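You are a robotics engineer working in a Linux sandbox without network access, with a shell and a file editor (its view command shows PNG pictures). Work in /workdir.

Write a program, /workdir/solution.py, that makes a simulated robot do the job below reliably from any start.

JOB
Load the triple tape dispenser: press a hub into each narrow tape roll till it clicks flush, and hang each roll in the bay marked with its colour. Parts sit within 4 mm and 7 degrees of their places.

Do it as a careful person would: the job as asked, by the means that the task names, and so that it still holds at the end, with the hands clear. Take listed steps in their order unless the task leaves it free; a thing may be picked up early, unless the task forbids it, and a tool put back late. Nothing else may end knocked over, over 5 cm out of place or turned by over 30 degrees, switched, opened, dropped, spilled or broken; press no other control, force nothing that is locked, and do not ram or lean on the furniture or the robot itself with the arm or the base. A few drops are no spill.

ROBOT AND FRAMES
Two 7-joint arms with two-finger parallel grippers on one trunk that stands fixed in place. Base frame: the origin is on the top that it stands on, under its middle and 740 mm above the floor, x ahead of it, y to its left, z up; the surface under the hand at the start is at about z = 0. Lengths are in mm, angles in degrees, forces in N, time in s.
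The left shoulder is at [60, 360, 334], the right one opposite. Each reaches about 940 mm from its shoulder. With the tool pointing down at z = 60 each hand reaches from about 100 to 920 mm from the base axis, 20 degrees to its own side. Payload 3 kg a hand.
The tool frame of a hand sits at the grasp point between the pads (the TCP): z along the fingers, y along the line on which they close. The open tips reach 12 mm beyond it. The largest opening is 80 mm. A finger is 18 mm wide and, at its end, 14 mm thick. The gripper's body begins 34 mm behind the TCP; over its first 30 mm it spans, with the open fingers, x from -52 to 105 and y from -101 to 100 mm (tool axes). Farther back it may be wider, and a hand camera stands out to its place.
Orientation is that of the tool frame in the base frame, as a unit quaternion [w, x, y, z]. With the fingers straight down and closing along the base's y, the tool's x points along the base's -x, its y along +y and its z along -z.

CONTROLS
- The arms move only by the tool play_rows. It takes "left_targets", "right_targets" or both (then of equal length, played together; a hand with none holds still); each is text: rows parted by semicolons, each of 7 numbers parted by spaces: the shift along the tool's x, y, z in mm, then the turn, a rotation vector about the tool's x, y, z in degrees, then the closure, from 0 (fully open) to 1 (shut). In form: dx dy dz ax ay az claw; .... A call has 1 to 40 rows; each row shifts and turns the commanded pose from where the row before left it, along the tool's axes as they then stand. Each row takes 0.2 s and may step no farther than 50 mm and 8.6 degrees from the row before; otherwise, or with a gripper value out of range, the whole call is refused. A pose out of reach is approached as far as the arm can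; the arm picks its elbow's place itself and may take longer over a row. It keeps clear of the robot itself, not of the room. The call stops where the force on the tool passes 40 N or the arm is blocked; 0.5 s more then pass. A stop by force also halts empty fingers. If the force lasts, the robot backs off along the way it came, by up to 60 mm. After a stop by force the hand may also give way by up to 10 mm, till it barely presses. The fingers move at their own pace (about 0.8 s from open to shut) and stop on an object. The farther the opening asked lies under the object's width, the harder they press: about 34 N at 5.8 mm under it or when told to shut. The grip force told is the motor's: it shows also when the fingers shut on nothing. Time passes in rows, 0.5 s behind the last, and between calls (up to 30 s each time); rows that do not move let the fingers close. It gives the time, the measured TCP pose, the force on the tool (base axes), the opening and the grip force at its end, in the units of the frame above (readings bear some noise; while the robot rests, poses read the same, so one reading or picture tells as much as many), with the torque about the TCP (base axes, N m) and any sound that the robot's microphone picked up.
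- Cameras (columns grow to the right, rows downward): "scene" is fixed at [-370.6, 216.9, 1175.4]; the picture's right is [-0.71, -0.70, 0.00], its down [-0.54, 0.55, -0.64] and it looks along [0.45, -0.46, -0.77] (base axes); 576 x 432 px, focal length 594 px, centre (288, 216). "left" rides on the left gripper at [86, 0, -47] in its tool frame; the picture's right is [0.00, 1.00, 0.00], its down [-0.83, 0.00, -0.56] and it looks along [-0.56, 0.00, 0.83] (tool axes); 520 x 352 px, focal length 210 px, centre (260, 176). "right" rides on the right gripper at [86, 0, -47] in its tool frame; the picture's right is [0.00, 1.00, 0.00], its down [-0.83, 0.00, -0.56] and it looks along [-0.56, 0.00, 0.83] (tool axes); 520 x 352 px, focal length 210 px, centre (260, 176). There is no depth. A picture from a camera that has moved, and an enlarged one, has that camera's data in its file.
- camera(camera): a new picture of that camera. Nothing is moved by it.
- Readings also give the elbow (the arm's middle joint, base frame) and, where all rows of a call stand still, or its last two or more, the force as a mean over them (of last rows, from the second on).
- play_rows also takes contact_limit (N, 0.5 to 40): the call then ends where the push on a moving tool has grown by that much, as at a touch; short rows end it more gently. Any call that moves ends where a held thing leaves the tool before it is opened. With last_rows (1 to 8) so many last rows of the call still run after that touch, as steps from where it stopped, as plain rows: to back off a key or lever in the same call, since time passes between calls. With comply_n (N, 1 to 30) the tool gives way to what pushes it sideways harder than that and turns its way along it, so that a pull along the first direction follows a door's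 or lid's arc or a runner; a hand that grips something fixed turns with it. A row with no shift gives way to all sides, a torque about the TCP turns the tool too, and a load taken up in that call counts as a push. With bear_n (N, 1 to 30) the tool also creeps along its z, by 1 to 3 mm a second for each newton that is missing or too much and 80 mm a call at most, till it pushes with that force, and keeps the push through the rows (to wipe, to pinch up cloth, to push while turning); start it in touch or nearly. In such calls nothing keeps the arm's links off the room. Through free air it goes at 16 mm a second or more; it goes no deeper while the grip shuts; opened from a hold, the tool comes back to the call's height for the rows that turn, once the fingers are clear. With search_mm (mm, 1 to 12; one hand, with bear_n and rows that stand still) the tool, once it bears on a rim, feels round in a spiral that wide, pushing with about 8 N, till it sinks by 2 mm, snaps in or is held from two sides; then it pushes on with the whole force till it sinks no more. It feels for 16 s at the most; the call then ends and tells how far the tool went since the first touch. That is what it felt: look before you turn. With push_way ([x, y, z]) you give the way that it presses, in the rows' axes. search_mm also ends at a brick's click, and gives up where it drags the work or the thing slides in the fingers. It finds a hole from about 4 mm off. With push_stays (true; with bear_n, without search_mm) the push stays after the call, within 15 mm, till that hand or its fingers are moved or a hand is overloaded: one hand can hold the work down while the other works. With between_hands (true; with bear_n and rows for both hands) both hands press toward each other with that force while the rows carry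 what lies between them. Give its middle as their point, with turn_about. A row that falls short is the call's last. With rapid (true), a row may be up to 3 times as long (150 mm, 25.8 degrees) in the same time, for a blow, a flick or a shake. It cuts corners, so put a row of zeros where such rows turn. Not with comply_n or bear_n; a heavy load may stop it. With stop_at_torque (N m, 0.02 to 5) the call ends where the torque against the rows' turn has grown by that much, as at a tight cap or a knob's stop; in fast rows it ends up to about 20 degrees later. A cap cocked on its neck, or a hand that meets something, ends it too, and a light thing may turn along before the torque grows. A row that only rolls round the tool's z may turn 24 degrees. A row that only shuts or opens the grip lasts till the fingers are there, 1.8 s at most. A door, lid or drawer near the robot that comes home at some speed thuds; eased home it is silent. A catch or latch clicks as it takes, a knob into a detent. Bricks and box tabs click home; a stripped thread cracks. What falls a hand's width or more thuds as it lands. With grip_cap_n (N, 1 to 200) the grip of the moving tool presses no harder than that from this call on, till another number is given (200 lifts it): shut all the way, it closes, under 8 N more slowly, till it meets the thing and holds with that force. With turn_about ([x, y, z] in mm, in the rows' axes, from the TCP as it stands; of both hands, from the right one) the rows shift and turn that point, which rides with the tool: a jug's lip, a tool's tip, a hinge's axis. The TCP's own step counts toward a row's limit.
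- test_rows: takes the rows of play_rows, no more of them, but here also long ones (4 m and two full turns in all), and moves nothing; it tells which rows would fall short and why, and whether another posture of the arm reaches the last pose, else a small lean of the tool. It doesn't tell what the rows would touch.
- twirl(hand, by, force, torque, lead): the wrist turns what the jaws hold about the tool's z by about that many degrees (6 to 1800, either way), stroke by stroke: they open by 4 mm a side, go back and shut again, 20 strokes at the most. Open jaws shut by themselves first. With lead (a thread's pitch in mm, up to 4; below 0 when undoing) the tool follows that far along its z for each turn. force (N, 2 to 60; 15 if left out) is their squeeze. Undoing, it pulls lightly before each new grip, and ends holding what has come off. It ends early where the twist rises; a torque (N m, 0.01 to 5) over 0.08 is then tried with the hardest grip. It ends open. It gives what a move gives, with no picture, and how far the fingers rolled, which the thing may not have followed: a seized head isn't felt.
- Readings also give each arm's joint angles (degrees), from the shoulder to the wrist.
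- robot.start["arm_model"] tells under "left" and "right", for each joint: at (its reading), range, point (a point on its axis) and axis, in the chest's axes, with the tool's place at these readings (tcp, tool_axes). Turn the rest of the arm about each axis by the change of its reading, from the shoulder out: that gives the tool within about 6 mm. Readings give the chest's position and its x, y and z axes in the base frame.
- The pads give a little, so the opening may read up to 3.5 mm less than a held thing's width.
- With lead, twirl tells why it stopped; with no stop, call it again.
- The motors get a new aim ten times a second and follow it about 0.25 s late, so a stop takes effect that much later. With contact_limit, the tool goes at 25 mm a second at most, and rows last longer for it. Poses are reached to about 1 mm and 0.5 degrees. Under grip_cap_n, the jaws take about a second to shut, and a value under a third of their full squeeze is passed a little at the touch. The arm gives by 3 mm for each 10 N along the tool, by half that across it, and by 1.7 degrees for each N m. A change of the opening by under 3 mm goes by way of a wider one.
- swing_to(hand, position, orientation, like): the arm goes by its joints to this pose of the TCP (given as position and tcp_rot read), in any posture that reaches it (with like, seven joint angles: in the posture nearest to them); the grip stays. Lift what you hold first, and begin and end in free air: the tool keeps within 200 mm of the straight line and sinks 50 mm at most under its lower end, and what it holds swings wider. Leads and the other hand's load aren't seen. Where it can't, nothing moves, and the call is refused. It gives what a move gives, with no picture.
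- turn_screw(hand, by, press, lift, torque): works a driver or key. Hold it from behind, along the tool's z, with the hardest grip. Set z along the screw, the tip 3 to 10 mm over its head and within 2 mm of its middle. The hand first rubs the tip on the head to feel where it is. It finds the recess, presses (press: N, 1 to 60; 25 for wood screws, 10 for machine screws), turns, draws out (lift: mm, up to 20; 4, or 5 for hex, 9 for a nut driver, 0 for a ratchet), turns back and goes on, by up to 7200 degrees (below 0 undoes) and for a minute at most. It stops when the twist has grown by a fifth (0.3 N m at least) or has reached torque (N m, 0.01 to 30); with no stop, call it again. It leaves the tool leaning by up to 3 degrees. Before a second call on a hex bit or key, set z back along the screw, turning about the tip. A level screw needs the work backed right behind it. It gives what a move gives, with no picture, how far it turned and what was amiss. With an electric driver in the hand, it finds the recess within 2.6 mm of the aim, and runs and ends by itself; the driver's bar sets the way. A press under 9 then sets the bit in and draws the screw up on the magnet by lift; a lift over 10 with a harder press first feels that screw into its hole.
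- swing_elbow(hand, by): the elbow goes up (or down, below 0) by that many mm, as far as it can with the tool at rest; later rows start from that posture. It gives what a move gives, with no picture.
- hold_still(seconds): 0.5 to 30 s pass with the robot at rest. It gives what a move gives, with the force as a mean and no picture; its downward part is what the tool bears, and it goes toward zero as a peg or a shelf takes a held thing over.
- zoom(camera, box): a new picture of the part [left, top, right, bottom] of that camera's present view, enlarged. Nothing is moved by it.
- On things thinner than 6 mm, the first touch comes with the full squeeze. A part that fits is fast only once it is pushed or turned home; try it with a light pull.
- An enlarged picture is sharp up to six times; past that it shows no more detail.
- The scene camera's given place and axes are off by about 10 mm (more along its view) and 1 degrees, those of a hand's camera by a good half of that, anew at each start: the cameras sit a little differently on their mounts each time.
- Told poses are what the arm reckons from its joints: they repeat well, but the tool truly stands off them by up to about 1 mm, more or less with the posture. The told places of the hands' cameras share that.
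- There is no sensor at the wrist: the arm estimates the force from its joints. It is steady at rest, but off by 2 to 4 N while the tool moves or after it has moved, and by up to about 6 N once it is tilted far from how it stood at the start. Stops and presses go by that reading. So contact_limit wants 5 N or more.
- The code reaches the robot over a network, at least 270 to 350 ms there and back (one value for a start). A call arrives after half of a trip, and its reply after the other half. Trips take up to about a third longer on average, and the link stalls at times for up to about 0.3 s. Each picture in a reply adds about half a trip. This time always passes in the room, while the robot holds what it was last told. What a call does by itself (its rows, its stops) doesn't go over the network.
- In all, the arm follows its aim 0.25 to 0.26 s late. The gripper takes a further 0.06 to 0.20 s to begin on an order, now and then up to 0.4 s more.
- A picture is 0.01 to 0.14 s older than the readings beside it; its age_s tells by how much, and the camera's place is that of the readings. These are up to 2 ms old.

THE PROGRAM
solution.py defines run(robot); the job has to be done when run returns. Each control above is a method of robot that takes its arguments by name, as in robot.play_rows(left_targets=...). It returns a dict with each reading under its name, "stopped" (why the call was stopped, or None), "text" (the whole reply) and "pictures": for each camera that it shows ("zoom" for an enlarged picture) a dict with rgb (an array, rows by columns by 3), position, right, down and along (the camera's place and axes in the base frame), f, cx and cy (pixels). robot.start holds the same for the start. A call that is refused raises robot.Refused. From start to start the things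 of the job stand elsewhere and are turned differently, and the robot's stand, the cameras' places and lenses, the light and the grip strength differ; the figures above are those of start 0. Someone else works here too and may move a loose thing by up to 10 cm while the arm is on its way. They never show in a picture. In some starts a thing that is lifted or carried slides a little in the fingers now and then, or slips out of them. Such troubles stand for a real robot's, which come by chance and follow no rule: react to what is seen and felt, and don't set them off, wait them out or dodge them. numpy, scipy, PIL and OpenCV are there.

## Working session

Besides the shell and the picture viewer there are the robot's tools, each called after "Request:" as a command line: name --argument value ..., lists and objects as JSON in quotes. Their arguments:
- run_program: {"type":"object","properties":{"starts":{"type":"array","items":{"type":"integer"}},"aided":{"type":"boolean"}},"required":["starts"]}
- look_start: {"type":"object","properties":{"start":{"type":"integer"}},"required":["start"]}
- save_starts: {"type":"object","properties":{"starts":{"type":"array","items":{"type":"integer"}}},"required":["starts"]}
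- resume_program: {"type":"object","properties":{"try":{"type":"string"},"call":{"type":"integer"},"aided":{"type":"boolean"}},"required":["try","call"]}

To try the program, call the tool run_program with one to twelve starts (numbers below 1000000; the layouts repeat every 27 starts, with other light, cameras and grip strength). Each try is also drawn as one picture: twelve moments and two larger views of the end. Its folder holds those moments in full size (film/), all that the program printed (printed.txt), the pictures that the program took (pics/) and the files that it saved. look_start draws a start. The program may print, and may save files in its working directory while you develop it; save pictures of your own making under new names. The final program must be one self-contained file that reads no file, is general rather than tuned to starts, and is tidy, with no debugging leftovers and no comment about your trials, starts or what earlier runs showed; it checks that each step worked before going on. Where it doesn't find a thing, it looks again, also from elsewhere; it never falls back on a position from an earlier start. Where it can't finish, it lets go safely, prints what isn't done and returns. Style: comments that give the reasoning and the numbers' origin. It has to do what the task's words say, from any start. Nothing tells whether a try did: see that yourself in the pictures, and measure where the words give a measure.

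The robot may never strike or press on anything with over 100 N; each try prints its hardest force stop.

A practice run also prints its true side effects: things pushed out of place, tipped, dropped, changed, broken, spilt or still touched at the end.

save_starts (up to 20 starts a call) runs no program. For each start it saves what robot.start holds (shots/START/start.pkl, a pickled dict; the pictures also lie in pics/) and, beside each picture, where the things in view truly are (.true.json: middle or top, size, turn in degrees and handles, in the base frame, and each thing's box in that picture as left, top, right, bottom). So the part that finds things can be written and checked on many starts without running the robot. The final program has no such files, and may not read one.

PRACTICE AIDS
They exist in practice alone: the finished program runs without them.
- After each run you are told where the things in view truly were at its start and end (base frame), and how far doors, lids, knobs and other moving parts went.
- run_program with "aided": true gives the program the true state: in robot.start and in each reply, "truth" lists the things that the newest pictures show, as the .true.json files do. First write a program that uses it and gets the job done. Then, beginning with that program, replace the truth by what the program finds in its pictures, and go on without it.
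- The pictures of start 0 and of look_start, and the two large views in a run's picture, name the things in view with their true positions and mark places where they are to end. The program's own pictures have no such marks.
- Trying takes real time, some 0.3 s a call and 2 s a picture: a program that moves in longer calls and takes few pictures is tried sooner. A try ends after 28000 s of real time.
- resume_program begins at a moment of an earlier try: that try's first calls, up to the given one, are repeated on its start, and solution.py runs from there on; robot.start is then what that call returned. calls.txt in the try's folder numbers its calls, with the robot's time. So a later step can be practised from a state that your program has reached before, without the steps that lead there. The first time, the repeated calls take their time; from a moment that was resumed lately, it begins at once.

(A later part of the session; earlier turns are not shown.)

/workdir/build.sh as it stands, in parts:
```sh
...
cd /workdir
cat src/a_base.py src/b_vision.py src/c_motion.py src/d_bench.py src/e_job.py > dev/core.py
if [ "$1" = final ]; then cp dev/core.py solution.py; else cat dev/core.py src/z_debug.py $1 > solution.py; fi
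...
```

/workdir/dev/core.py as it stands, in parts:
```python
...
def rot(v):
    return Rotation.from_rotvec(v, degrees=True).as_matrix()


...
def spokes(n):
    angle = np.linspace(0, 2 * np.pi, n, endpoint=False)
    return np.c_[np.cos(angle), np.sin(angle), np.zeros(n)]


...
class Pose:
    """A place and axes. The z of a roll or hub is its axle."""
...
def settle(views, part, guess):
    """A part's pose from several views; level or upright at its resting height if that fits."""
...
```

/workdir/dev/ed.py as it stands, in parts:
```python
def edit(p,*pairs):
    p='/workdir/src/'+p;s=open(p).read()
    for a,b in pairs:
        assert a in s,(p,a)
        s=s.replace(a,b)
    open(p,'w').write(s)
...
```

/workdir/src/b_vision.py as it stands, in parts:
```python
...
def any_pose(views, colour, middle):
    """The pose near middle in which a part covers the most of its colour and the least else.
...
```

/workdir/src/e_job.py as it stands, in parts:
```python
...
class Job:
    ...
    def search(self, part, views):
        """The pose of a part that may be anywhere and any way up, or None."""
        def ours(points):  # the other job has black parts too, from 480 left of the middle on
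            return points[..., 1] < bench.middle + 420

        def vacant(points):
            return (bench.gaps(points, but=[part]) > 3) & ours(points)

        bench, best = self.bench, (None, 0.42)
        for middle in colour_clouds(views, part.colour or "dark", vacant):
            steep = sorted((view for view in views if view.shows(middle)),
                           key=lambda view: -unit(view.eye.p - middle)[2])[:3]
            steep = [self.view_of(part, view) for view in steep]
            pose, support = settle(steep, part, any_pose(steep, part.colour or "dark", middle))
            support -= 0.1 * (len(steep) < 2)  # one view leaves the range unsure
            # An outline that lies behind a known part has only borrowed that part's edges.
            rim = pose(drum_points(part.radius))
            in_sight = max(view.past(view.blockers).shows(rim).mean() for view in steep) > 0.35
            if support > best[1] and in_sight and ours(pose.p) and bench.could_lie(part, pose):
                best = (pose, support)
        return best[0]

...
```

```bash
cd /workdir && cat src/b_vision.py
```

```text
# ------------------------------------------------------------------------------------ vision

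# Hue range and least saturation after white balance. Wood lies at a hue of 29 to 36, and its
# light turns the green tape olive.
HUES = {"red": (-15, 14, 0.25), "green": (80, 165, 0.25), "yellow": (35.5, 52, 0.35),
        "blue": (215, 245, 0.3), "wood": (22, 40, 0.15)}


class View:
    """A picture of the right hand's camera, with its geometry and its colour contrasts."""

    def __init__(self, picture, tcp, opening):
        self.told = Pose(picture["position"],
                         np.c_[picture["right"], picture["down"], picture["along"]])
        self.eye, self.tool = self.told, tcp
        self.f = picture["f"]
        self.centre = np.array([picture["cx"], picture["cy"]]) - 0.5
        self.opening = opening
        # What hides the things behind it: rolls and hubs as (pose, radius), and the dispenser.
        self.blockers, self.dispenser = [], None

        # Bench, walls and robot are grey, which gives the white balance.
        rgb = cv2.GaussianBlur(picture["rgb"].astype(np.float32), (0, 0), 0.7)
        grey = rgb[(np.ptp(rgb, axis=2) < 0.22 * rgb.max(2)) & (rgb.max(2) > 35)]
        if len(grey) > 500:
            rgb /= np.median(grey / grey.mean(1, keepdims=True), axis=0)
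        hue, saturation, value = cv2.split(cv2.cvtColor(rgb, cv2.COLOR_RGB2HSV))
        hue = (hue + 60) % 360 - 60
        self.mask = {name: np.float32((hue > low) & (hue < high) & (saturation > least))
                     for name, (low, high, least) in HUES.items()}
        self.mask["grey"] = np.float32(saturation < 0.12)
        self.mask["dark"] = np.float32(value < 0.55 * np.median(value)) * (1 - self.mask["blue"])
        self.value = value / 120

        # Each contrast is high on its part and lower on what borders it. They are scaled so
        # that a clear edge steps by 0.1 or more. Glare makes the yellow tape as pale as the
        # wood, so its contrast is a plain difference, which added white leaves as it is.
        # It also greys a hub's rim; squaring keeps the rim's outer edge the stronger one.
        r, g, b = cv2.split(rgb)

        # A pure ratio would let the colour bleed into deep shade. Without the floor, the edge of
        # a roll of the opposite colour would be the stronger one.
        def excess(one, other):
            return (1.6 * (one - other) / (one + other + 150)).clip(-0.03)

        self.contrast = {"red": excess(r, g), "green": excess(g, np.maximum(r, b)),
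                         "yellow": (np.minimum(r, g) - 0.3 * r - 0.7 * b) / 80,
                         "dark": -self.value ** 2 / np.median(self.value),
                         "light": rgb.min(2) / 120, "warm": (np.maximum(r, g) - b) / 120,
                         "cold": (b - r) / 120}
        for images, colour in itertools.product((self.mask, self.contrast), BAY_X):
            # Closing wipes out the print on the tape, whose edges would mislead the fits.
            images[colour] = cv2.morphologyEx(images[colour], cv2.MORPH_CLOSE, annulus(0, 4.3, 1))

    def correct(self, mount, offset, to_tool):
        """Puts the camera and the tool where the calibration says they are."""
        self.eye = (self.told + -offset) @ Pose(mount[:3], rot(mount[3:]))
        self.tool = (self.told + -offset) @ to_tool

    def pixel(self, points):
        d = self.eye.local(points)
        return self.centre + self.f * d[..., :2] / np.maximum(d[..., 2:], 1)

    def ground(self, pixels, z):
        """The points at height z that these pixels show."""
        d = (np.asarray(pixels) - self.centre) / self.f @ self.eye.R[:, :2].T + self.eye.axis
        return self.eye.p + d * (z - self.eye.p[2]) / np.minimum(d[..., 2:], -1e-3)

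    def shows(self, points):
        """Which points lie in the picture, and not behind the hand or a blocker."""
        seen = (abs(self.pixel(points) - self.centre) < self.centre - 3).all(-1)
        seen &= ~behind_hand(self.tool.local(self.eye.p), self.tool.local(points), self.opening)
        for pose, radius in self.blockers:
            seen &= ~behind_drum(pose.local(self.eye.p), pose.local(points), radius + 2)
        if self.dispenser:
            for ahead in (2, 20, 40, 70):
                sight = points + ahead * unit(self.eye.p - points)
                seen &= to_dispenser(self.dispenser.local(sight)) > 2
        return seen

    def past(self, blockers, dispenser=None):
        """The same view, less what these things hide."""
        view = copy.copy(self)
        view.blockers, view.dispenser = blockers, dispenser
        return view

    def moved(self, tool, opening):
        """The view's geometry as it would be with the tool at another pose."""
        view = copy.copy(self)
        view.tool, view.eye = tool, tool @ self.tool.inverse() @ self.eye
        view.opening = opening
        return view

    def plan(self, image, z, step):
        """The image as seen from straight above: points at height z, values, visibility."""
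        # Beyond 55 degrees from the vertical, parts are too foreshortened to be known.
        reach = 1.45 * (self.eye.p[2] - z)
        x, y = np.mgrid[-reach:reach:step, -reach:reach:step]
        points = np.dstack([x + self.eye.p[0], y + self.eye.p[1], np.full_like(x, z)])
        return points, sample(image, self.pixel(points)), np.float32(self.shows(points))


def behind_hand(eye, points, opening):
    """Which points (tool frame) the fingers or the gripper's body hide from the eye."""
    hidden = np.zeros(points.shape[:-1], bool)
    ray = points - eye
    for side in (10.0, -10.0):  # the lines of sight are cut with both sides of the fingers
        share = (side - eye[0]) / np.minimum(ray[..., 0], -1e-6)
        y, z = abs(eye[1] + share * ray[..., 1]) - opening / 2, eye[2] + share * ray[..., 2]
        finger = (z < 14) & (y > -1) & (y < 17 + np.clip(3 - z, 0, 25))
        hidden |= (share < 1) & (finger | (z < -28))
    return hidden


def behind_drum(eye, points, radius):
    """Which points a roll or hub hides from the eye, all in its own frame."""
    ray = points - eye + 1e-6
    cuts = (np.array([-HALF - 1, HALF + 1]) - eye[2]) / ray[..., 2:]
    first, last = np.maximum(cuts.min(-1), 0), np.minimum(cuts.max(-1), 1)
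    nearest = np.clip(-(ray[..., :2] @ eye[:2]) / norm(ray[..., :2]) ** 2, first, last)
    return (first < last) & (norm(eye[:2] + nearest[..., None] * ray[..., :2]) < radius)


def sample(image, pixels):
    pixels = np.float32(np.clip(pixels, -9, 9999))
    rows = pixels if pixels.ndim == 3 else pixels[None]
    values = cv2.remap(image, rows[..., 0], rows[..., 1], cv2.INTER_CUBIC,
                       borderMode=cv2.BORDER_REPLICATE)
    return values.reshape(pixels.shape[:-1])


def annulus(inner, outer, step):
    n = int(outer / step)
    radius = step * np.hypot(*np.mgrid[-n:n + 1, -n:n + 1])
    return np.uint8((radius >= inner) & (radius <= outer))


def mean_in(values, kernel):
    return cv2.filter2D(values, -1, np.float32(kernel) / kernel.sum())


def peaks(points, score, least, spacing, most):
    found = []
    while len(found) < most and score.max() > least:
        found.append(points[np.unravel_index(score.argmax(), score.shape)])
        score = np.where(apart(points, found[-1]) < spacing, least, score)
    return found


# An outline is a list of edges in a part's own frame, as seen from an eye in that frame. An
# edge is (contrast, points, directions along it, directions in which the contrast falls).

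def circle(contrast, radius, z, falls=1, n=48):
    out = spokes(n)
    return contrast, out * radius + z * Z, np.cross(Z, out), out * falls


def silhouette(contrast, eye, rim):
    """The outline of a chamfered drum: the rims between a visible and a hidden surface."""
    radius, side = rim[1]
    upper = np.array([(0, rim[0][1]), *rim])
    profile = np.r_[upper, upper[::-1] * [1, -1]]
    out = spokes(64)
    normals = [dr * Z - dz * out for dr, dz in unit(np.diff(profile, axis=0))]
    edges = []
    for (r, z), above, below in zip(profile[1:], normals, normals[1:]):
        points = out * r + z * Z
        keep = (above * (eye - points)).sum(1) * (below * (eye - points)).sum(1) < 0
        edges.append((contrast, points[keep], np.cross(Z, out[keep]), (above + below)[keep]))
    if norm(eye[:2]) > max(1.2 * radius, 0.6 * abs(eye[2])):  # the side's two limbs show
        for turn in np.degrees(np.arccos(radius / norm(eye[:2]))) * np.array([1, -1]):
            limb = rot((bearing(eye) + turn) * Z)[:, 0]
            for z in (side - 1.5, 1.5 - side):  # beside the tape's print
                edges.append(line(contrast, radius * limb + z * Z, 0.8 * Z, limb, 4))
    return edges


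def roll_outline(colour):
    def outline(eye):
        edges = silhouette(colour, eye, ROLL_RIM)
        if abs(eye[2]) - HALF > 0.3 * norm(eye):  # the face is seen well enough
            edges.append(circle(colour, TAPE_R, np.sign(eye[2]) * HALF, falls=-1, n=64))
        return edges
    return outline


def pin_outline(eye):
    return [circle("light", PIN_R, np.sign(eye[2]) * PIN_HALF, n=20)]


def hub_outline(eye):
    return silhouette("dark", eye, HUB_RIM) + pin_outline(eye)


def hole_outline(eye):
    return [circle("cold", HOLE_R, 0.0, n=32)]


def board_outline(eye):
    contrast, points, along, falls = hole_outline(eye)[0]
    edges = [(contrast, points + hole, along, falls) for hole in HOLES]
    across, lengthwise = BOARD_HALF[0] * X, BOARD_HALF[1] * Y
    for side in (1, -1):
        edges.append(line("cold", BOARD_Z * Z + side * across, 0.9 * lengthwise, -side * X, 24))
        edges.append(line("cold", BOARD_Z * Z + side * lengthwise, 0.9 * across, -side * Y, 24))
    return edges


def line(contrast, middle, half, falls, n=8):
    points = middle + np.linspace(-1, 1, n)[:, None] * half
    return contrast, points, np.tile(unit(half), (n, 1)), np.tile(falls, (n, 1))


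def marks_outline(eye):
    edges = []
    for x, side in itertools.product(BAY_X.values(), (1, -1)):
        middle = np.array([x, MARK_Y, MARK_Z])
        across, along = MARK_HALF[0] * X, MARK_HALF[1] * Y
        edges.append(line("warm", middle + side * across, 0.7 * along, side * X))
        edges.append(line("warm", middle + side * along, 0.7 * across, side * Y))
    return edges


def sheet_outline(eye):
    sides = [line("light", side * SHEET_HALF * Y + 100 * UP_SHEET, 90 * UP_SHEET, side * Y, 20)
             for side in (1, -1)]
    return [line("light", 0 * Z, 200 * Y, -UP_SHEET, 40), *sides]


def find_edges(view, pose, outline, reach):
    """Seeks the steepest fall of contrast within reach (pixels) across each outline point.

    Gives the visible points, their edges' pixels, the normals there and which were found.
    """
    steps = np.arange(-reach - 1, reach + 1.01, 0.5)
    parts = [(np.zeros((0, 3)), np.zeros((0, 2)), np.zeros((0, 2)), np.zeros(0, bool))]
    for contrast, points, along, falls in outline(pose.local(view.eye.p)):
        seen = view.shows(pose(points))
        if not seen.any():
            continue
        points, along, falls = points[seen], along[seen], falls[seen]
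        pixels = view.pixel(pose(points))
        normal = unit(view.pixel(pose(points + 0.1 * along)) - pixels)[:, ::-1] * [-1, 1]
        outward = view.pixel(pose(points + 0.1 * falls)) - pixels
        normal *= np.sign((outward * normal).sum(1))[:, None]
        profile = sample(view.contrast[contrast],
                         pixels[:, None] + normal[:, None] * steps[:, None])
        fall = profile[:, :-2] - profile[:, 2:]
        k = fall[:, 1:-1].argmax(1) + 1
        before, peak, after = (fall[np.arange(len(k)), k + i] for i in (-1, 0, 1))
        found = (peak > 0.015) & (peak >= before) & (peak >= after)
        vertex = 0.25 * (before - after) / np.minimum(before - 2 * peak + after, -1e-6)
        parts.append((points, pixels + normal * (steps[k + 1] + vertex)[:, None], normal, found))
    return [np.concatenate(column) for column in zip(*parts)]


# How far a fit may move a part from its first guess: shifts along and turns about its axes.
FLAT = np.array([50, 50, 0, 0, 0, 0])
FLAT_TURN = np.array([50, 50, 0, 0, 0, 20])
ON_EDGE = np.array([0, 50, 50, 20, 0, 0])
FREE = np.array([50, 50, 5, 10, 10, 0])


def fit(views, guess, outline, freedom, reaches=(6, 4, 2.5, 1.5)):
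    """Lays a part's outline onto the edges in the views.

    Gives its pose, and the share of its visible outline within a pixel or 0.7 mm of an edge.
    """
    def moved(x):
        return guess @ Pose((x * freedom)[:3], rot((x * freedom)[3:]))

    def misses(x):
        pose = moved(x)
        return np.concatenate([((view.pixel(pose(points)) - pixels) * normal).sum(1)[found]
                               for view, (points, pixels, normal, found) in zip(views, edges)])

    def tamed(x):  # Cauchy's loss for the edges, so that false ones count for little
        miss = misses(x) / (reach / 4)
        return np.r_[np.sign(miss) * np.sqrt(np.log1p(miss ** 2)) * reach / 4, 0.3 * x]

    x, visible = np.zeros(6), 0
    for reach in reaches:
        edges = [find_edges(view, moved(x), outline, reach) for view in views]
        if sum(edge[3].sum() for edge in edges) < 15:
            return guess, 0.0
        # An outline that slides into hiding must not gain by it.
        visible = max(0.9 * visible, sum(len(edge[3]) for edge in edges))
        x = least_squares(tamed, x, max_nfev=15).x
    pixel = min(norm(view.eye.p - guess.p) / view.f for view in views)
    return moved(x), (abs(misses(x)) < max(1, 0.7 / pixel)).sum() / visible


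def share_of(view, colour, points):
    """The share of the visible points that have this colour."""
    points = points[view.shows(points)]
    return sample(view.mask[colour], view.pixel(points)).mean() if len(points) else 0.0


def lying_roll(view, colour):
    """The pose of this roll if it lies on a face in the view: a coloured ring of its size."""
    step = 3.0
    points, values, seen = view.plan(view.contrast[colour], BOARD_Z + 2 * HALF, step)
    values = np.maximum(values, 0) * seen

    def level(inner, outer):
        kernel = annulus(inner, outer, step)
        return mean_in(values, kernel) / np.maximum(mean_in(seen, kernel), 0.6)

    # The ring has to stand out from the bore inside it and from the bench around it.
    score = level(TAPE_R + 2, ROLL_R - 2) - np.maximum(level(24, 36), level(64, 72))
    for top in peaks(points, score, 0.03, 40, 3):
        pose, support = fit([view], Pose(top - HALF * Z), roll_outline(colour), FREE)
        face = pose(spokes(36) * (TAPE_R + ROLL_R) / 2 + HALF * Z)
        if support > 0.65 and view.shows(face).mean() > 0.6 and share_of(view, colour, face) > 0.5:
            return pose
    return None


def standing_hubs(view):
    """The hubs that show their pin's end: a light dot of 10 mm amid a black disc."""
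    step = 1.5
    points, light, seen = view.plan(view.contrast["light"], PIN_TOP, step)
    value = sample(view.value, view.pixel(points))
    dot = mean_in(light, annulus(0, 3.5, step))
    around = cv2.dilate(cv2.blur(value, (3, 3)), annulus(12, 17, step))
    hubs = []
    for top in peaks(points, seen * dot / (around + 0.08), 1.15, 30, 8):
        pose, support = fit([view], Pose(top - PIN_HALF * Z), hub_outline, FREE, (5, 3, 2, 1.5))
        if support > 0.65 and view.shows(pose(spokes(24) * HUB_R)).mean() > 0.6:
            hubs.append(pose)
    return hubs


def surface(colour):
    """Points on what a roll or hub has of its colour, and their normals times their area."""
    radius, rings = (HUB_R, [(15, 16), (30, 14)]) if colour == "dark" else (ROLL_R, [(48, 12)])
    out = spokes(24)
    patches = [(radius * out + z * Z, 8 * radius * out) for z in (-9, 0, 9)]
    patches += [(r * out + side * HALF * Z, 0 * out + side * width * r * Z)
                for r, width in rings for side in (1, -1)]
    return [np.concatenate(column) for column in zip(*patches)]


def any_pose(views, colour, middle):
    """The pose near middle in which a part covers the most of its colour and the least else.

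    This finds parts that stand on edge or lean on something. It draws random poses, and then
    ever closer ones round the best.
    """
    points, normals = surface(colour)
    # Blue counts for little, as the dispenser may be in front.
    masks = [2 * view.mask[colour] - 1 + 0.6 * view.mask["blue"] for view in views]
    # A pin shows as a gap in the dark, and tells which way a hub is tipped.
    pins = [cv2.blur(cv2.morphologyEx(view.mask["dark"], cv2.MORPH_BLACKHAT, annulus(0, 8.3, 1))
                     * (1 - view.mask["blue"]), (5, 5)) for view in views]
    random = np.random.default_rng(0)
    places, axles = middle[None], np.zeros((1, 3))
    for spread in (25, 12, 8, 5, 3, 2):
        parents = random.integers(len(places), size=900 if spread > 10 else 300)
        places = places[parents] + random.normal(0, spread, (len(parents), 3))
        axles = unit(axles[parents] + random.normal(0, spread / 50, places.shape))
        across = unit(np.cross(axles, Z))
        axes = np.stack([across, np.cross(axles, across), axles], axis=1)
        spots, areas = points @ axes + places[:, None], normals @ axes
        score = 0
        for view, mask, pin in zip(views, masks, pins):
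            facing = np.sign(((view.eye.p - places) * axles).sum(1, keepdims=True))
            for end in (PIN_HALF, PIN_HALF - 7):  # together worth a third of a hub's face
                score += 2500 * sample(pin, view.pixel(places + end * facing * axles))
            sight = (view.eye.p - spots) / norm(view.eye.p - middle)
            size = (areas * sight).sum(-1).clip(0) / norm(sight) ** 3
            score += (size * sample(mask, view.pixel(spots)) * view.past([]).shows(spots)).sum(1)
        best = np.argsort(-score * (spots[..., 2].min(1) > -8))[:25]
        places, axles = places[best], axles[best]
    return Pose(places[0], frame(axles[0] * np.sign(axles[0, 2]), X + Y / 3))


def colour_clouds(views, colour, vacant):
    """The middles of the places where all views that show them see this colour."""
    points = np.moveaxis(np.mgrid[-80:740:9, -1060:560:9, 10:140:14], 0, -1).astype(float)
    flat = points.reshape(len(points), -1, 3)
    seen = np.array([view.past([]).shows(flat) & (unit(view.eye.p - flat)[..., 2] > 0.6)
                     for view in views])
    hits = (seen * [sample(view.mask[colour], view.pixel(flat)) > 0.5 for view in views]).sum(0)
    cloud = (hits >= min(2, len(views))) & (hits > 0.7 * seen.sum(0))
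    cloud[cloud] = vacant(flat[cloud])
    return peaks(points, uniform_filter(np.float32(cloud).reshape(points.shape[:3]), (9, 9, 5)),
                 0.02, 70, 3)


def roll_board(views):
    """The roll board's pose: where its shape covers the most wood and the least bench."""
    step = 5.0
    x, y = np.mgrid[-100:700:step, -1000:500:step]
    points = np.dstack([x, y, np.full_like(x, BOARD_Z)])
    votes, weights = np.zeros_like(x), np.zeros_like(x)
    for view in views:
        pixels = view.pixel(points)
        weight = view.shows(points) * (unit(view.eye.p - points)[..., 2] > 0.55)
        votes += weight * (sample(view.mask["wood"], pixels) - sample(view.mask["grey"], pixels))
        weights += weight
    votes = np.float32(votes / np.maximum(weights, 1))
    u, v = step * np.mgrid[-37:38, -37:38]
    best = (0.0, None)
    for yaw in range(0, 360, 3):
        local = np.dstack([u, v, 0 * u]) @ rot(yaw * Z)
        shape = np.float32((abs(local[..., :2]) < BOARD_HALF).all(-1))
        # The holes count fourfold, as they alone tell the board from its half turn.
        shape[apart(local[:, :, None], HOLES).min(-1) < HOLE_R] = -4
        score = cv2.filter2D(votes, -1, shape / (shape > 0).sum(), borderType=cv2.BORDER_CONSTANT)
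        if score.max() > best[0]:
            middle = points[np.unravel_index(score.argmax(), score.shape)]
            best = (score.max(), Pose(middle - BOARD_Z * Z, rot(yaw * Z)))
    if best[0] < 0.3:
        return None
    pose, support = fit(views, best[1], board_outline, FLAT_TURN)
    return pose if support > 0.5 else None


def colour_marks(view, colour):
    """The middles of patches of a mark's size that are framed in blue."""
    count, labels, stats, _ = cv2.connectedComponentsWithStats(np.uint8(view.mask[colour]))
    for label in range(1, count):
        if 25 < stats[label, cv2.CC_STAT_AREA] < 9000:
            patch = np.uint8(labels == label)
            border = cv2.dilate(patch, np.ones((11, 11))) > cv2.dilate(patch, np.ones((5, 5)))
            points = view.ground(np.argwhere(patch)[:, ::-1], MARK_Z)
            middle, size, _ = cv2.minAreaRect(np.float32(points[:, :2]))
            fits = 22 < max(size) < 38 and 13 < min(size) < 29  # a mark is 31 by 21
            if fits and view.mask["blue"][border].mean() > 0.3:
                yield np.array([*middle, 0.0])


def dispenser_in(view):
    """The dispenser's pose, from two or three of its marks. The leaflet's are half the size."""
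    marks = [(x, mark) for colour, x in BAY_X.items() for mark in colour_marks(view, colour)]
    for (x, one), (next_x, other) in itertools.combinations(marks, 2):
        if next_x > x and abs(norm(other - one) / (next_x - x) - 1) < 0.12:
            guess = Pose(one, frame(Z, other - one)) @ Pose([-x, -MARK_Y, 0])
            # The height is left free at first, as the camera may not be calibrated yet.
            pose, support = fit([view], guess, marks_outline, FLAT_TURN + [0, 0, 20, 0, 0, 0])
            if support > 0.8 and abs(pose.p[2]) < 25:
                return pose
    return None


def leaflet_behind(views, dispenser):
    """The leaflet's pose: roughly from the two blue pictures in its lower row, then its edges."""
    y, up, _ = grid(range(-205, 85, 10), range(5, 140, 10), [0]).T
    points = y[:, None] * Y + up[:, None] * UP_SHEET
    pictures = (abs(y) < 55) & (abs(up - 70) < 40) | (abs(y + 136) < 39) & (abs(up - 67) < 54)
    corners = dispenser(grid([-85, 85], [-110, 110], [0, 100]))
    masks = [cv2.fillConvexPoly(np.pad(view.mask["blue"][1:-1, 1:-1], 1),
                                cv2.convexHull(np.int32(view.pixel(corners))), 0) for view in views]

    def score(pose):
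        return sum(sample(mask, view.pixel(pose(points))) @ (pictures - 0.5)
                   for view, mask in zip(views, masks))

    places = grid(range(420, 560, 15), dispenser.p[1] + np.arange(-210, 211, 15), [0])
    pose, support = fit([view.past([], dispenser) for view in views],
                        max(map(Pose, places), key=score), sheet_outline, FLAT_TURN, (12, 8, 4, 2))
    return pose if support > 0.5 else None


def dispenser_has_moved(view, pose):
    """Whether the view shows bare bench where the dispenser was, or its blue beside that place."""
    inside = pose(grid([-60, 0, 60], [-88, -45, 0, 45, 88], [25]))
    bare = sample(view.mask["grey"] * (1 - view.mask["dark"]), view.pixel(inside)) > 0.5
    blue = cv2.erode(view.mask["blue"] * (view.contrast["cold"] > 0.12), np.ones((5, 5)))
    lines = view.ground(np.argwhere(blue[::6, ::6])[:, None, ::-1] * 6,
                        np.arange(0.0, 100, 10)[:, None])
    gap = to_dispenser(pose.local(lines)).min(-1)
    stray = (gap > 15) & (gap < 110) & (lines[:, 0, 0] < 440)  # farther back is the leaflet's blue
    return stray.sum() > 12 or (bare & view.shows(inside)).sum() > 3
```

```bash
cd /workdir && cat src/c_motion.py; cat dev/t_search.py; cat dev/drop4.py; cat dev/plans.sh
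```

```text
# ------------------------------------------------------------------------------------ motion

SHOULDER = np.array([60.0, -360.0, 334.0])  # the right one
DOWN = np.diag([1.0, -1.0, -1.0])           # fingers down, camera side toward x
# From the arm's model: each joint's axis and the link behind it.
LINKS = [(Z, 0 * Z), (Y, 0 * Z), (Z, 82.5 * X + 316 * Z), (Y, 384 * Z - 82.5 * X),
         (Z, 0 * Z), (Y, -88 * X), (Z, 207 * Z)]
# Where the arm is at ease: within the joints' ranges, and with the elbow about upright (joint 3).
LOWEST = np.array([-161, -96, -30, 9, -161, -30, -206])
HIGHEST = np.array([161, 96, 30, 172, 161, 176, 116])


def down(yaw, pitch=0.0):
    """Tool axes with the camera side toward yaw. A positive pitch raises that side."""
    return rot(yaw * Z) @ DOWN @ rot(pitch * Y)


def chain(joints):
    """The frames of the right arm's joints and of its tool: 3 is the elbow, 4 the wrist."""
    frames = [Pose(SHOULDER)]
    for angle, (axis, link) in zip(joints, LINKS):
        frames.append(frames[-1] @ Pose(R=rot(angle * axis)) @ Pose(link))
    return frames


def follow(joints, tool):
    """The joint angles after a short straight move, for which the arm turns its joints least."""
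    for share in (0.5, 1, 1):
        *frames, end = chain(joints)
        axes = np.array([joint.R @ axis for joint, (axis, _) in zip(frames, LINKS)])
        speeds = np.c_[np.radians(np.cross(axes, end.p - [joint.p for joint in frames])), axes]
        miss = np.r_[tool.p - end.p, rotvec(tool.R @ end.R.T)]
        joints = joints + share * miss @ np.linalg.pinv(speeds)
    return joints


def posture(tool):
    """The right arm's joint angles for a pose with the elbow straight up, or None.

    Each angle of the last joint fixes the wrist's place and so the arm; the right one has
    joint 6 square to the forearm. The ranges leave room for the elbow's drift.
    """
    if not -198 < to_polar(tool)[3] < 108:  # a leaning hand has to straighten up on its way
        return None
    q7 = np.radians(np.arange(-198.0, 108.0))
    cos, sin = np.cos(q7)[:, None], np.sin(q7)[:, None]
    x6, y6 = cos * tool.R[:, 0] - sin * tool.R[:, 1], sin * tool.R[:, 0] + cos * tool.R[:, 1]
    wrist = tool.p + 88 * x6 - 207 * tool.axis - SHOULDER
    upper, fore = np.hypot(82.5, 316), np.hypot(82.5, 384)
    bend = np.clip((norm(wrist) ** 2 - upper ** 2 - fore ** 2) / (2 * upper * fore), -1, 1)
    q4 = np.arccos(bend) + np.arctan2(82.5, 316) + np.arctan2(82.5, 384)
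    q1 = np.arctan2(wrist[:, 1], wrist[:, 0])
    q2 = np.arctan2(norm(wrist[:, :2]), wrist[:, 2]) - np.arctan2(
        82.5 - 82.5 * np.cos(q4) + 384 * np.sin(q4), 316 + 82.5 * np.sin(q4) + 384 * np.cos(q4))
    x4, y4, z4 = Rotation.from_euler("ZY", np.c_[q1, q2 + q4]).as_matrix().transpose(2, 0, 1)
    q5 = np.arctan2(-(x4 * y6).sum(1), (y4 * y6).sum(1))
    q6 = np.arctan2(-(z4 * x6).sum(1), z4 @ tool.axis)
    joints = np.degrees(np.c_[q1, q2, 0 * q1, q4, q5, q6, q7])
    skew = abs((z4 * y6).sum(1))
    skew += ((joints < [-140, -90, -1, 40, -95, -25, -200])
             | (joints > [140, 90, 1, 171, 95, 170, 110])).any(1)
    return joints[skew.argmin()] if skew.min() < 0.015 else None


def to_polar(tool):
    """A pose as the arm sees it: 1 / reach, azimuth, height, wrist turn and two tilts."""
    lean = np.cross(tool.axis, -Z)
    upright = rot(unit(lean + 1e-9) * np.degrees(np.arcsin(min(1, norm(lean))))) @ tool.R
    azimuth = bearing(tool.p - SHOULDER)
    turn = (azimuth + 180 - bearing(upright[:, 0]) + 225) % 360 - 225  # joint 7's range
    return np.r_[1 / apart(tool.p, SHOULDER), azimuth, tool.p[2], turn,
                 rotvec(upright.T @ tool.R)[:2]]


def from_polar(polar):
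    nearness, azimuth, z, turn, tilt_x, tilt_y = polar
    x, y, _ = SHOULDER + rot(azimuth * Z)[:, 0] / nearness
    return Pose([x, y, z], down(azimuth + 180 - turn) @ rot([tilt_x, tilt_y, 0]))


def through(corners):
    """Poses a row apart that lead from the first corner through the others."""
    poses = []
    for one, other in zip(corners, corners[1:]):
        a, b = to_polar(one), to_polar(other)
        n = int(np.ceil(max(norm(other.p - one.p) / 32, abs(b - a)[3:].max() / 7) - 0.2))
        poses += [from_polar(a + (b - a) * (i + 1) / n) for i in range(n)]
    return [*poses[:-1], corners[-1]]


# Points on the hand's hull in the tool frame: the gripper's body, the box on its back, the
# camera with its stalk, and the wrist.
HAND = np.r_[grid([-25, 0, 25], np.linspace(-100, 100, 9), [-34, -70, -105]),
             grid([-52], [-13, 13], [-40, -82]),
             grid([88], [-16, 16], [-34, -80]), grid([65, 105], [-16, 16], [-57]),
             *(55 * spokes(8) - z * Z for z in (130, 190, 250))]


def finger_points(opening):
    """Points on both fingers. They are 14 thick at the pads and flare out behind them."""
    finger = np.concatenate([grid([-9, 0, 9], [0, thick], [z])
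                             for z, thick in ((12, 14), (0, 15), (-12, 21), (-24, 28))])
    finger[:, 1] += opening / 2
    return np.r_[finger, finger * [1, -1, 1]]


def drum_points(radius):
    return np.r_[radius * spokes(16) + HALF * Z, radius * spokes(16) - HALF * Z]


class Arm:
    """One arm with its gripper, and its latest readings."""

    def __init__(self, robot, side):
        self.robot, self.side = robot, side
        self.sounds = []
        self.note(robot.start)
        self.closure = float(np.clip(1 - self.opening / 80, 0, 1))

    def note(self, reply):
        w, x, y, z = reply[f"{self.side}_tcp_rot"]
        self.pose = Pose(reply[f"{self.side}_position"],
                         Rotation.from_quat([x, y, z, w]).as_matrix())
        self.opening = reply[f"{self.side}_opening"]
        self.joints = np.array(reply[f"{self.side}_joint angles"])
        self.stopped = reply.get("stopped")
        # A hub's catch snaps as it takes and pops as it lets go.
        self.sounds += re.findall("snap|pop", reply.get("text", "").partition("heard")[2])

    def play(self, rows, **options):
        for first in range(0, len(rows), 40):
            text = ";".join(" ".join(f"{v:.3f}" for v in (*row, self.closure))
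                            for row in rows[first:first + 40])
            self.note(self.robot.play_rows(**{f"{self.side}_targets": text}, **options))
            if self.stopped:
                break

    def rows(self, poses, step):
        rows, now = [], self.pose
        for pose in poses:
            turn = rotvec(now.R.T @ pose.R)
            n = int(max(norm(pose.p - now.p) / step, norm(turn) / 8)) + 1
            rows += [(*(pose.p - now.p) / n @ now.R @ rot(turn * i / n), *turn / n)
                     for i in range(n)]
            now = pose
        return rows

    def go(self, *poses, step=40):
        """Moves through free air, where any stop is a setback."""
        self.play(self.rows(poses, step))
        if self.stopped or norm(self.pose.p - poses[-1].p) > 12:
            raise Setback(f"the {self.side} hand did not get there ({self.stopped})")

    def feel(self, *poses, step=5):
        """Moves slowly till it touches something; tells how far from the goal it ended."""
        # The force reading wanders by up to 4 N in motion, so 8 N is a sure touch.
        self.play(self.rows(poses, step), contact_limit=8)
        return norm(self.pose.p - poses[-1].p)

    def jaws(self, opening):
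        if abs(1 - opening / 80 - self.closure) > 0.01:
            self.closure = 1 - opening / 80
            self.play([np.zeros(6)])
            if self.stopped:  # a stop halts the fingers too
                self.play([np.zeros(6)])

    def holds(self, width):
        """Whether the shut fingers are on something this wide; the pads give up to 3.5 mm."""
        return self.closure == 1 and width - 3.5 < self.opening < width + 3

    def swing(self, pose, like):
        x, y, z, w = Rotation.from_matrix(pose.R).as_quat().tolist()
        self.note(self.robot.swing_to(hand=self.side, position=pose.p.tolist(),
                                      orientation=[w, x, y, z], like=list(map(float, like))))
        if self.stopped:
            raise Setback(f"the {self.side} arm was stopped ({self.stopped})")


# The pose of a held part in the tool frame, its width between the pads, and the opening on the
# way in. That leaves 9 to 13 mm of play a side, as far as the hub's rim and the bore allow.
Grip = collections.namedtuple("Grip", "pose width opening")


def pin_grip(pitch, cant=0):
    """Across the pin, with the fingertips 2 mm over the hub's web."""
    tool = Pose((17.5 + abs(pitch) / 15 + abs(cant) / 2) * Z, rot(cant * X) @ down(0, pitch))
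    return Grip(tool.inverse(), 2 * PIN_R, 28.0)


def wall_grip(pitch, side):
    """On a roll's wall, with the fingertips 4 mm over its lower face."""
    tool = Pose([0, side * WALL_R, 4 + abs(pitch) / 10], down(0, pitch))
    return Grip(tool.inverse(), ROLL_R - BORE_R, 36.0)


def edge_grips(radius):
    """On both faces of a standing part.

    On a roll the fingertips end 3.5 short of the hub's face, as they would push the hub out of
    its catch. On a hub they only take the rim, which stands out of a bay far enough.
    """
    middle = (51.3 if radius == ROLL_R else 40.5) * Z
    return [Grip(Pose(middle, frame(Y, X)), 2 * HALF, opening) for opening in (50.0, BAY_OPENING)]


def span_grip(pitch):
    """Across a hub's drum, which leaves 2.5 of play a side, and 3 to the gripper's body."""
    return Grip(Pose(6.5 * Z, down(0, pitch).T), 2 * HUB_R, 80.0)


BAY_OPENING = 31.0  # any wider, and the fingers would touch the roll in the next bay
PITCHES = (0, 10, 20, 30, 45, -10, -20, -35)  # leaning reaches parts beside an arm's foot
PIN_GRIPS = [pin_grip(pitch) for pitch in PITCHES]
# A hub can tip by 16 degrees on its pin, so in a tight place the hand may lean sideways too.
CANTED_GRIPS = [pin_grip(pitch, cant) for pitch in PITCHES for cant in (14, -14)]
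# For a hub that has lodged in a gap, with its pin out of reach.
SPAN_GRIPS = [span_grip(pitch) for pitch in range(30, 151, 15)]
WALL_GRIPS = [wall_grip(pitch, side) for pitch in PITCHES[:5] for side in (1, -1)]


def way_out(tool, grip):
    """The direction in which open fingers leave the part: along its axle, or straight back."""
    return (tool @ grip.pose).axis if grip.width < 2 * HALF else -tool.axis


def above(tool, back=15.0, up=Z):
    """Where a hold is approached from: 35 up, which frees pin and bore, then back along the
    fingers, which stays in reach beside the arm's foot."""
    return tool + (35 * up - back * tool.axis)
import sys,time;sys.path.insert(0,'/workdir/dev')
from rp import *
from multiprocessing import Pool
D=pickle.load(open('/workdir/dev/search.pkl','rb'))
def setup(d,k):
    V=[]
    for x in d['V']:v=View(x['pic'],Pose(*x['tool']),x['op']);v.eye=Pose(*x['eye']);v.raw=x['pic']['rgb'];V.append(v)
    j=Job.__new__(Job);j.held=j.grip=None;b=j.bench=Bench();c=np.array(d['T'][k]['centre'])
    for i,t in enumerate(d['T']):
        P=Pose(t['centre'],rot(t['yaw']*Z));n=t['name']
        if 'disp' in n:b.move_dispenser(P+-46*Z)
        elif 'loading leaflet' in n:b.leaflet=Pose(t['centre'],rot((t['yaw']+90)*Z))@Pose([-94,0,-133])
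        elif ('narrow' in n or n=='tape hub') and norm(P.p-c)>4:
            if 45<t['tilt']<135:P=Pose(P.p,frame(P.R[:,1],Z))
            if 'narrow' in n:b.rolls[n.split()[1]]=Part(P,n.split()[1])
            else:b.hubs.append(Part(P))
    t=d['T'][k];return j,V,Part(None,t['name'].split()[1] if 'narrow' in t['name'] else None),t
def one(a):
    d=D[a[0]];j,V,part,t=setup(d,a[1]);o='';res='none';t0=time.time()
    for n in range(3,len(V)+1):
        p=j.search(part,V[:n])
        if p:
            e=norm(p.p-t['centre']);et=abs(p.tilt-min(t['tilt'],180-t['tilt']));res='ok' if e<5 and et<7 else 'poor' if e<25 else 'wrong';o=f'{p.p-t["centre"]} dt{et:.0f}';break
    return res,n,f"{a} {d['run']}@{d['I'][0]} {part.colour} {t['centre']} t{t['tilt']} n{n}/{len(V)} {res} {o}",(time.time()-t0)/(n-2)
if __name__=='__main__':
    O=Pool(2).map(one,[(i,k) for i,d in enumerate(D) for k in d['odd']],1)
    for r,n,s,_ in O:
        if r!='ok':print(s)
    print(collections.Counter(o[0] for o in O),np.mean([o[1] for o in O if o[0]=='ok']),np.mean([o[3] for o in O]))

# ---- practice only: opens the fingers while a hub crosses the dispenser, to exercise the recovery
import zlib
_go=Arm.go;_ti=Job.__init__
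def _init(self,robot):
    _ti(self,robot);self.arm.job=self;self.rng=np.random.default_rng(zlib.crc32(robot.start['pictures']['scene']['rgb'].tobytes()));self.dropped=set()
Job.__init__=_init
def go(self,*poses,step=40):
    j=getattr(self,'job',None)
    if j and j.held and not j.held.colour and len(j.bench.pressed) not in j.dropped and len(poses)>4:
        at=j.rng.uniform(-80,90);x=[j.bench.dispenser.local(p.p)[0] for p in poses]
        if x[0]<at<x[-1]:
            n=len(self.rows(poses[:int(np.argmin(abs(np.array(x)-at)))+1],step));rows=self.rows(poses,step)[:min(40,n+4)];j.dropped.add(len(j.bench.pressed))
            self.note(self.robot.play_rows(right_targets=";".join(" ".join(f"{v:.3f}" for v in (*row,1 if i<n-1 else 0.8)) for i,row in enumerate(rows))))
            log('PRINT DROP',j.held.name,round(at));self.closure=0.8
            raise Setback('practice drop')
    _go(self,*poses,step=step)
Arm.go=go
export OMP_NUM_THREADS=1 OPENBLAS_NUM_THREADS=1; cd /workdir
timeout 560 python dev/t_plan.py $(seq 0 2 26) > /tmp/p0.txt 2>&1 &
timeout 560 python dev/t_plan.py $(seq 1 2 26) > /tmp/p1.txt 2>&1; wait; cat /tmp/p0.txt /tmp/p1.txt | sort -n | sed 's/ [cps][rgyh][0-9]*\b\( \|$\)/\1/g; s/ [cps][rgyh][0-9]*\( \|$\)/\1/g; s/ h[rgy][01]*\b//g'
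```

```bash
cd /workdir && cp -r src src_v6 && cat dev/ed.py && python - <<'E'
import sys;sys.path.insert(0,'dev')
from ed import *
edit('src/e_job.py',('''            pose, support = settle(steep, part, any_pose(steep, part.colour or "dark", middle))
''','''            guess = any_pose(steep, part.colour or "dark", middle)
            pose, support = settle(steep, part, guess)
            for tip in 22 * spokes(6):  # shadows make the first guess at the tilt unsure
                if 0.3 < support < 0.75:
                    other = settle(steep, part, guess @ Pose(R=rot(tip)))
                    pose, support = other if other[1] > support + 0.03 else (pose, support)
'''))
edit('src/b_vision.py',("                 0.02, 70, 3)","                 0.02, 70, 4)"))
E
./build.sh && export OMP_NUM_THREADS=1 OPENBLAS_NUM_THREADS=1 && time timeout 570 python dev/t_search.py
```

```text
def edit(p,*pairs):
    p='/workdir/src/'+p;s=open(p).read()
    for a,b in pairs:
        assert a in s,(p,a)
        s=s.replace(a,b)
    open(p,'w').write(s)
def between(p,a,b,new):
    p='/workdir/src/'+p;s=open(p).read();i=s.index(a);j=s.index(b,i) if b else len(s);open(p,'w').write(s[:i]+new+s[j:])
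1864 solution.py
(9, 2) 020_start2@24 green [330.0, -408.0, 20.0] t8 n3/3 none 
(12, 2) 021_start29@264 green [415.0, -267.0, 66.0] t90 n3/7 poor [  4.6  -1.2 -12. ] dt0
(26, 2) 021_start39@22 green [240.0, -510.0, 20.0] t9 n3/3 none 
(77, 3) 025_start70@268 yellow [345.0, -501.0, 61.0] t98 n3/4 poor [5.6 6.8 5. ] dt8
(86, 2) 028_start100@214 green [352.0, -175.0, 66.0] t90 n3/5 poor [ 3.2  3.1 -2.3] dt5
(89, 1) 028_start105@146 red [633.0, -532.0, 54.0] t90 n5/5 none 
(90, 1) 028_start105@185 red [633.0, -532.0, 54.0] t90 n5/7 wrong [ 30.4 -86.1 -18.8] dt8
(119, 2) 028_start83@188 green [650.0, -265.0, 54.0] t90 n4/4 none 
(120, 3) 028_start83@241 yellow [326.0, -235.0, 66.0] t90 n4/4 poor [  0.4   0.6 -12. ] dt0
(125, 3) 028_start88@267 yellow [447.0, -609.0, 21.0] t10 n3/3 none 
(128, 3) 028_start90@321 yellow [627.0, -528.0, 54.0] t90 n8/8 none 
(130, 2) 028_start93@21 green [240.0, -510.0, 20.0] t9 n3/3 none 
(132, 2) 028_start93@229 green [686.0, -322.0, 54.0] t90 n8/8 none 
(147, 2) 029_start137@21 green [330.0, -408.0, 20.0] t8 n3/3 none 
(153, 4) 029_start143@250 None [377.0, -358.0, 33.0] t164 n4/4 wrong [-37.2  -3.4  35.6] dt14
(154, 3) 029_start143@271 yellow [349.0, -365.0, 47.0] t151 n3/3 none 
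(154, 4) 029_start143@271 None [377.0, -358.0, 33.0] t164 n3/3 none 
(157, 4) 029_start146@127 None [429.0, -252.0, 38.0] t66 n3/4 poor [0.7 0.8 0.5] dt10
(158, 4) 029_start146@225 None [429.0, -252.0, 38.0] t66 n3/4 poor [0.  0.6 0.1] dt10
(160, 4) 029_start150@81 None [381.0, -494.0, 21.0] t164 n3/3 none 
(165, 5) 029_start152@85 None [468.0, -348.0, 35.0] t51 n3/3 poor [ 0.6 -0.1  2.8] dt21
(166, 5) 029_start152@127 None [468.0, -348.0, 35.0] t51 n3/3 poor [-2.6  0.  -0.7] dt29
(167, 6) 029_start152@164 None [92.0, 28.0, 21.0] t164 n3/4 poor [ 4.4 -8.2  3. ] dt16
Counter({'ok': 178, 'none': 12, 'poor': 9, 'wrong': 2}) 3.1853932584269664 0.8937697852626566Traceback (most recent call last):
  File "<stdin>", line 3, in <module>
  File "/workdir/dev/ed.py", line 2, in edit
    p='/workdir/src/'+p;s=open(p).read()
                          ~~~~^^^
FileNotFoundError: [Errno 2] No such file or directory: '/workdir/src/src/e_job.py'

real	2m15.612s
user	4m17.253s
sys	0m3.436s
```

```bash
cd /workdir && python - <<'E'
import sys;sys.path.insert(0,'dev')
from ed import *
edit('e_job.py',('''            pose, support = settle(steep, part, any_pose(steep, part.colour or "dark", middle))
''','''            guess = any_pose(steep, part.colour or "dark", middle)
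            pose, support = settle(steep, part, guess)
            for tip in 22 * spokes(6):  # shadows make the first guess at the tilt unsure
                if 0.3 < support < 0.75:
                    other = settle(steep, part, guess @ Pose(R=rot(tip)))
                    pose, support = other if other[1] > support + 0.03 else (pose, support)
'''))
edit('b_vision.py',("                 0.02, 70, 3)","                 0.02, 70, 4)"))
E
./build.sh && export OMP_NUM_THREADS=1 OPENBLAS_NUM_THREADS=1 && time timeout 570 python dev/t_search.py
```

```text
1869 solution.py
(9, 2) 020_start2@24 green [330.0, -408.0, 20.0] t8 n3/3 none 
(12, 2) 021_start29@264 green [415.0, -267.0, 66.0] t90 n3/7 poor [  4.6  -1.2 -12. ] dt0
(26, 2) 021_start39@22 green [240.0, -510.0, 20.0] t9 n3/3 none 
(77, 3) 025_start70@268 yellow [345.0, -501.0, 61.0] t98 n3/4 poor [5.4 7.  5. ] dt8
(86, 2) 028_start100@214 green [352.0, -175.0, 66.0] t90 n3/5 poor [ 3.2  3.1 -2.3] dt5
(89, 1) 028_start105@146 red [633.0, -532.0, 54.0] t90 n5/5 none 
(90, 1) 028_start105@185 red [633.0, -532.0, 54.0] t90 n3/7 wrong [ 30.4 -86.1 -18.8] dt8
(119, 2) 028_start83@188 green [650.0, -265.0, 54.0] t90 n3/4 poor [ 1.7 -5.1 -2.1] dt7
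(120, 3) 028_start83@241 yellow [326.0, -235.0, 66.0] t90 n4/4 poor [  0.4   0.6 -12. ] dt0
(125, 3) 028_start88@267 yellow [447.0, -609.0, 21.0] t10 n3/3 none 
(128, 3) 028_start90@321 yellow [627.0, -528.0, 54.0] t90 n8/8 none 
(130, 2) 028_start93@21 green [240.0, -510.0, 20.0] t9 n3/3 none 
(132, 2) 028_start93@229 green [686.0, -322.0, 54.0] t90 n8/8 none 
(137, 1) 028_start95@221 red [656.0, -329.0, 54.0] t90 n3/7 wrong [-46.9 -11.5  49. ] dt12
(147, 2) 029_start137@21 green [330.0, -408.0, 20.0] t8 n3/3 none 
(153, 4) 029_start143@250 None [377.0, -358.0, 33.0] t164 n3/4 wrong [-33.6  -4.8  27.2] dt28
(154, 3) 029_start143@271 yellow [349.0, -365.0, 47.0] t151 n3/3 none 
(154, 4) 029_start143@271 None [377.0, -358.0, 33.0] t164 n3/3 wrong [-27.4  -6.3  18.6] dt47
(157, 4) 029_start146@127 None [429.0, -252.0, 38.0] t66 n3/4 poor [-0.4  0.5  0.3] dt17
(158, 4) 029_start146@225 None [429.0, -252.0, 38.0] t66 n3/4 poor [-0.8  0.   0.7] dt17
(160, 4) 029_start150@81 None [381.0, -494.0, 21.0] t164 n3/3 none 
Counter({'ok': 180, 'none': 10, 'poor': 7, 'wrong': 4}) 3.1333333333333333 1.5441782245983928
real	3m25.514s
user	6m25.324s
sys	0m4.898s
```

```bash
cd /workdir && python - <<'E'
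import sys;sys.path.insert(0,'dev')
from ed import *
edit('e_job.py',('''                if 0.3 < support < 0.75:
                    other = settle(steep, part, guess @ Pose(R=rot(tip)))
                    pose, support = other if other[1] > support + 0.03 else (pose, support)
''','''                if 0.42 < support < 0.7:
                    other = settle(steep, part, guess @ Pose(R=rot(tip)))
                    pose, support = other if other[1] > support + 0.1 else (pose, support)
'''))
E
./build.sh && export OMP_NUM_THREADS=1 OPENBLAS_NUM_THREADS=1 && time timeout 570 python dev/t_search.py | tail -12
```

```text
1869 solution.py
(125, 3) 028_start88@267 yellow [447.0, -609.0, 21.0] t10 n3/3 none 
(128, 3) 028_start90@321 yellow [627.0, -528.0, 54.0] t90 n8/8 none 
(130, 2) 028_start93@21 green [240.0, -510.0, 20.0] t9 n3/3 none 
(132, 2) 028_start93@229 green [686.0, -322.0, 54.0] t90 n8/8 none 
(147, 2) 029_start137@21 green [330.0, -408.0, 20.0] t8 n3/3 none 
(153, 4) 029_start143@250 None [377.0, -358.0, 33.0] t164 n3/4 wrong [-33.6  -4.8  27.2] dt28
(154, 3) 029_start143@271 yellow [349.0, -365.0, 47.0] t151 n3/3 none 
(154, 4) 029_start143@271 None [377.0, -358.0, 33.0] t164 n3/3 wrong [-33.3  -6.5  23.9] dt22
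(157, 4) 029_start146@127 None [429.0, -252.0, 38.0] t66 n3/4 poor [-0.4  0.5  0.3] dt17
(158, 4) 029_start146@225 None [429.0, -252.0, 38.0] t66 n3/4 poor [-0.8  0.   0.7] dt17
(160, 4) 029_start150@81 None [381.0, -494.0, 21.0] t164 n3/3 none 
Counter({'ok': 181, 'none': 11, 'poor': 6, 'wrong': 3}) 3.154696132596685 1.1385249485819298
real	2m38.863s
user	5m2.933s
sys	0m4.833s
```

```bash
cd /workdir && time bash dev/plans.sh
```

```text
0 19s sw10 dev7 gap20@3w elbow99 lim3 ph30
1 18s sw14 dev7 gap22@0w elbow99 lim0 ph0
2 17s sw7 dev5 gap15@1w elbow38 lim0 ph20
3 17s sw7 dev4 gap8@11w elbow31 lim0 ph0
4 21s sw11 dev6 gap18@9w elbow99 lim0 ph0
5 20s sw10 dev6 gap19@4w elbow20 lim0 ph30
6 18s sw6 dev5 gap11@3 elbow32 lim0 ph30
7 20s sw8 dev6 gap16@11w elbow99 lim0 ph0
8 24s sw10 dev5 gap17@7w elbow22 lim4 ph0 sr45(39,37)
9 21s sw16 dev7 gap16@8w elbow99 lim0 ph10
10 23s sw8 dev7 gap17@9w elbow99 lim1 ph0
11 21s sw7 dev6 gap22@2w elbow99 lim1 ph0
12 19s sw11 dev8 gap23@1w elbow99 lim0 ph20
13 22s sw14 dev7 gap18@5w elbow65 lim1 ph0 Ah33
14 23s sw8 dev6 gap18@10 elbow99 lim2 ph0
15 23s sw11 dev7 gap14@8w elbow99 lim0 ph10
16 21s sw12 dev6 gap20@8w elbow99 lim0 ph0
17 21s sw10 dev7 gap16@9w elbow99 lim2 ph0
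18 21s sw5 dev6 gap14@5w elbow37 lim0 ph0
19 21s sw5 dev3 gap22@1w elbow18 lim0 ph20
20 21s sw7 dev6 gap22@1w elbow19 lim0 ph30
21 21s sw13 dev5 gap19@3 elbow99 lim0 ph20
22 21s sw15 dev6 gap20@7w elbow99 lim3 ph10
23 21s sw10 dev7 gap21@11w elbow99 lim10 ph0
24 20s sw8 dev6 gap22@10w elbow99 lim6 ph0
25 20s sw7 dev6 gap16@3w elbow21 lim0 ph30
26 20s sw6 dev5 gap12@11w elbow37 lim6 ph0
real	4m49.738s
user	8m56.077s
sys	0m0.341s
```

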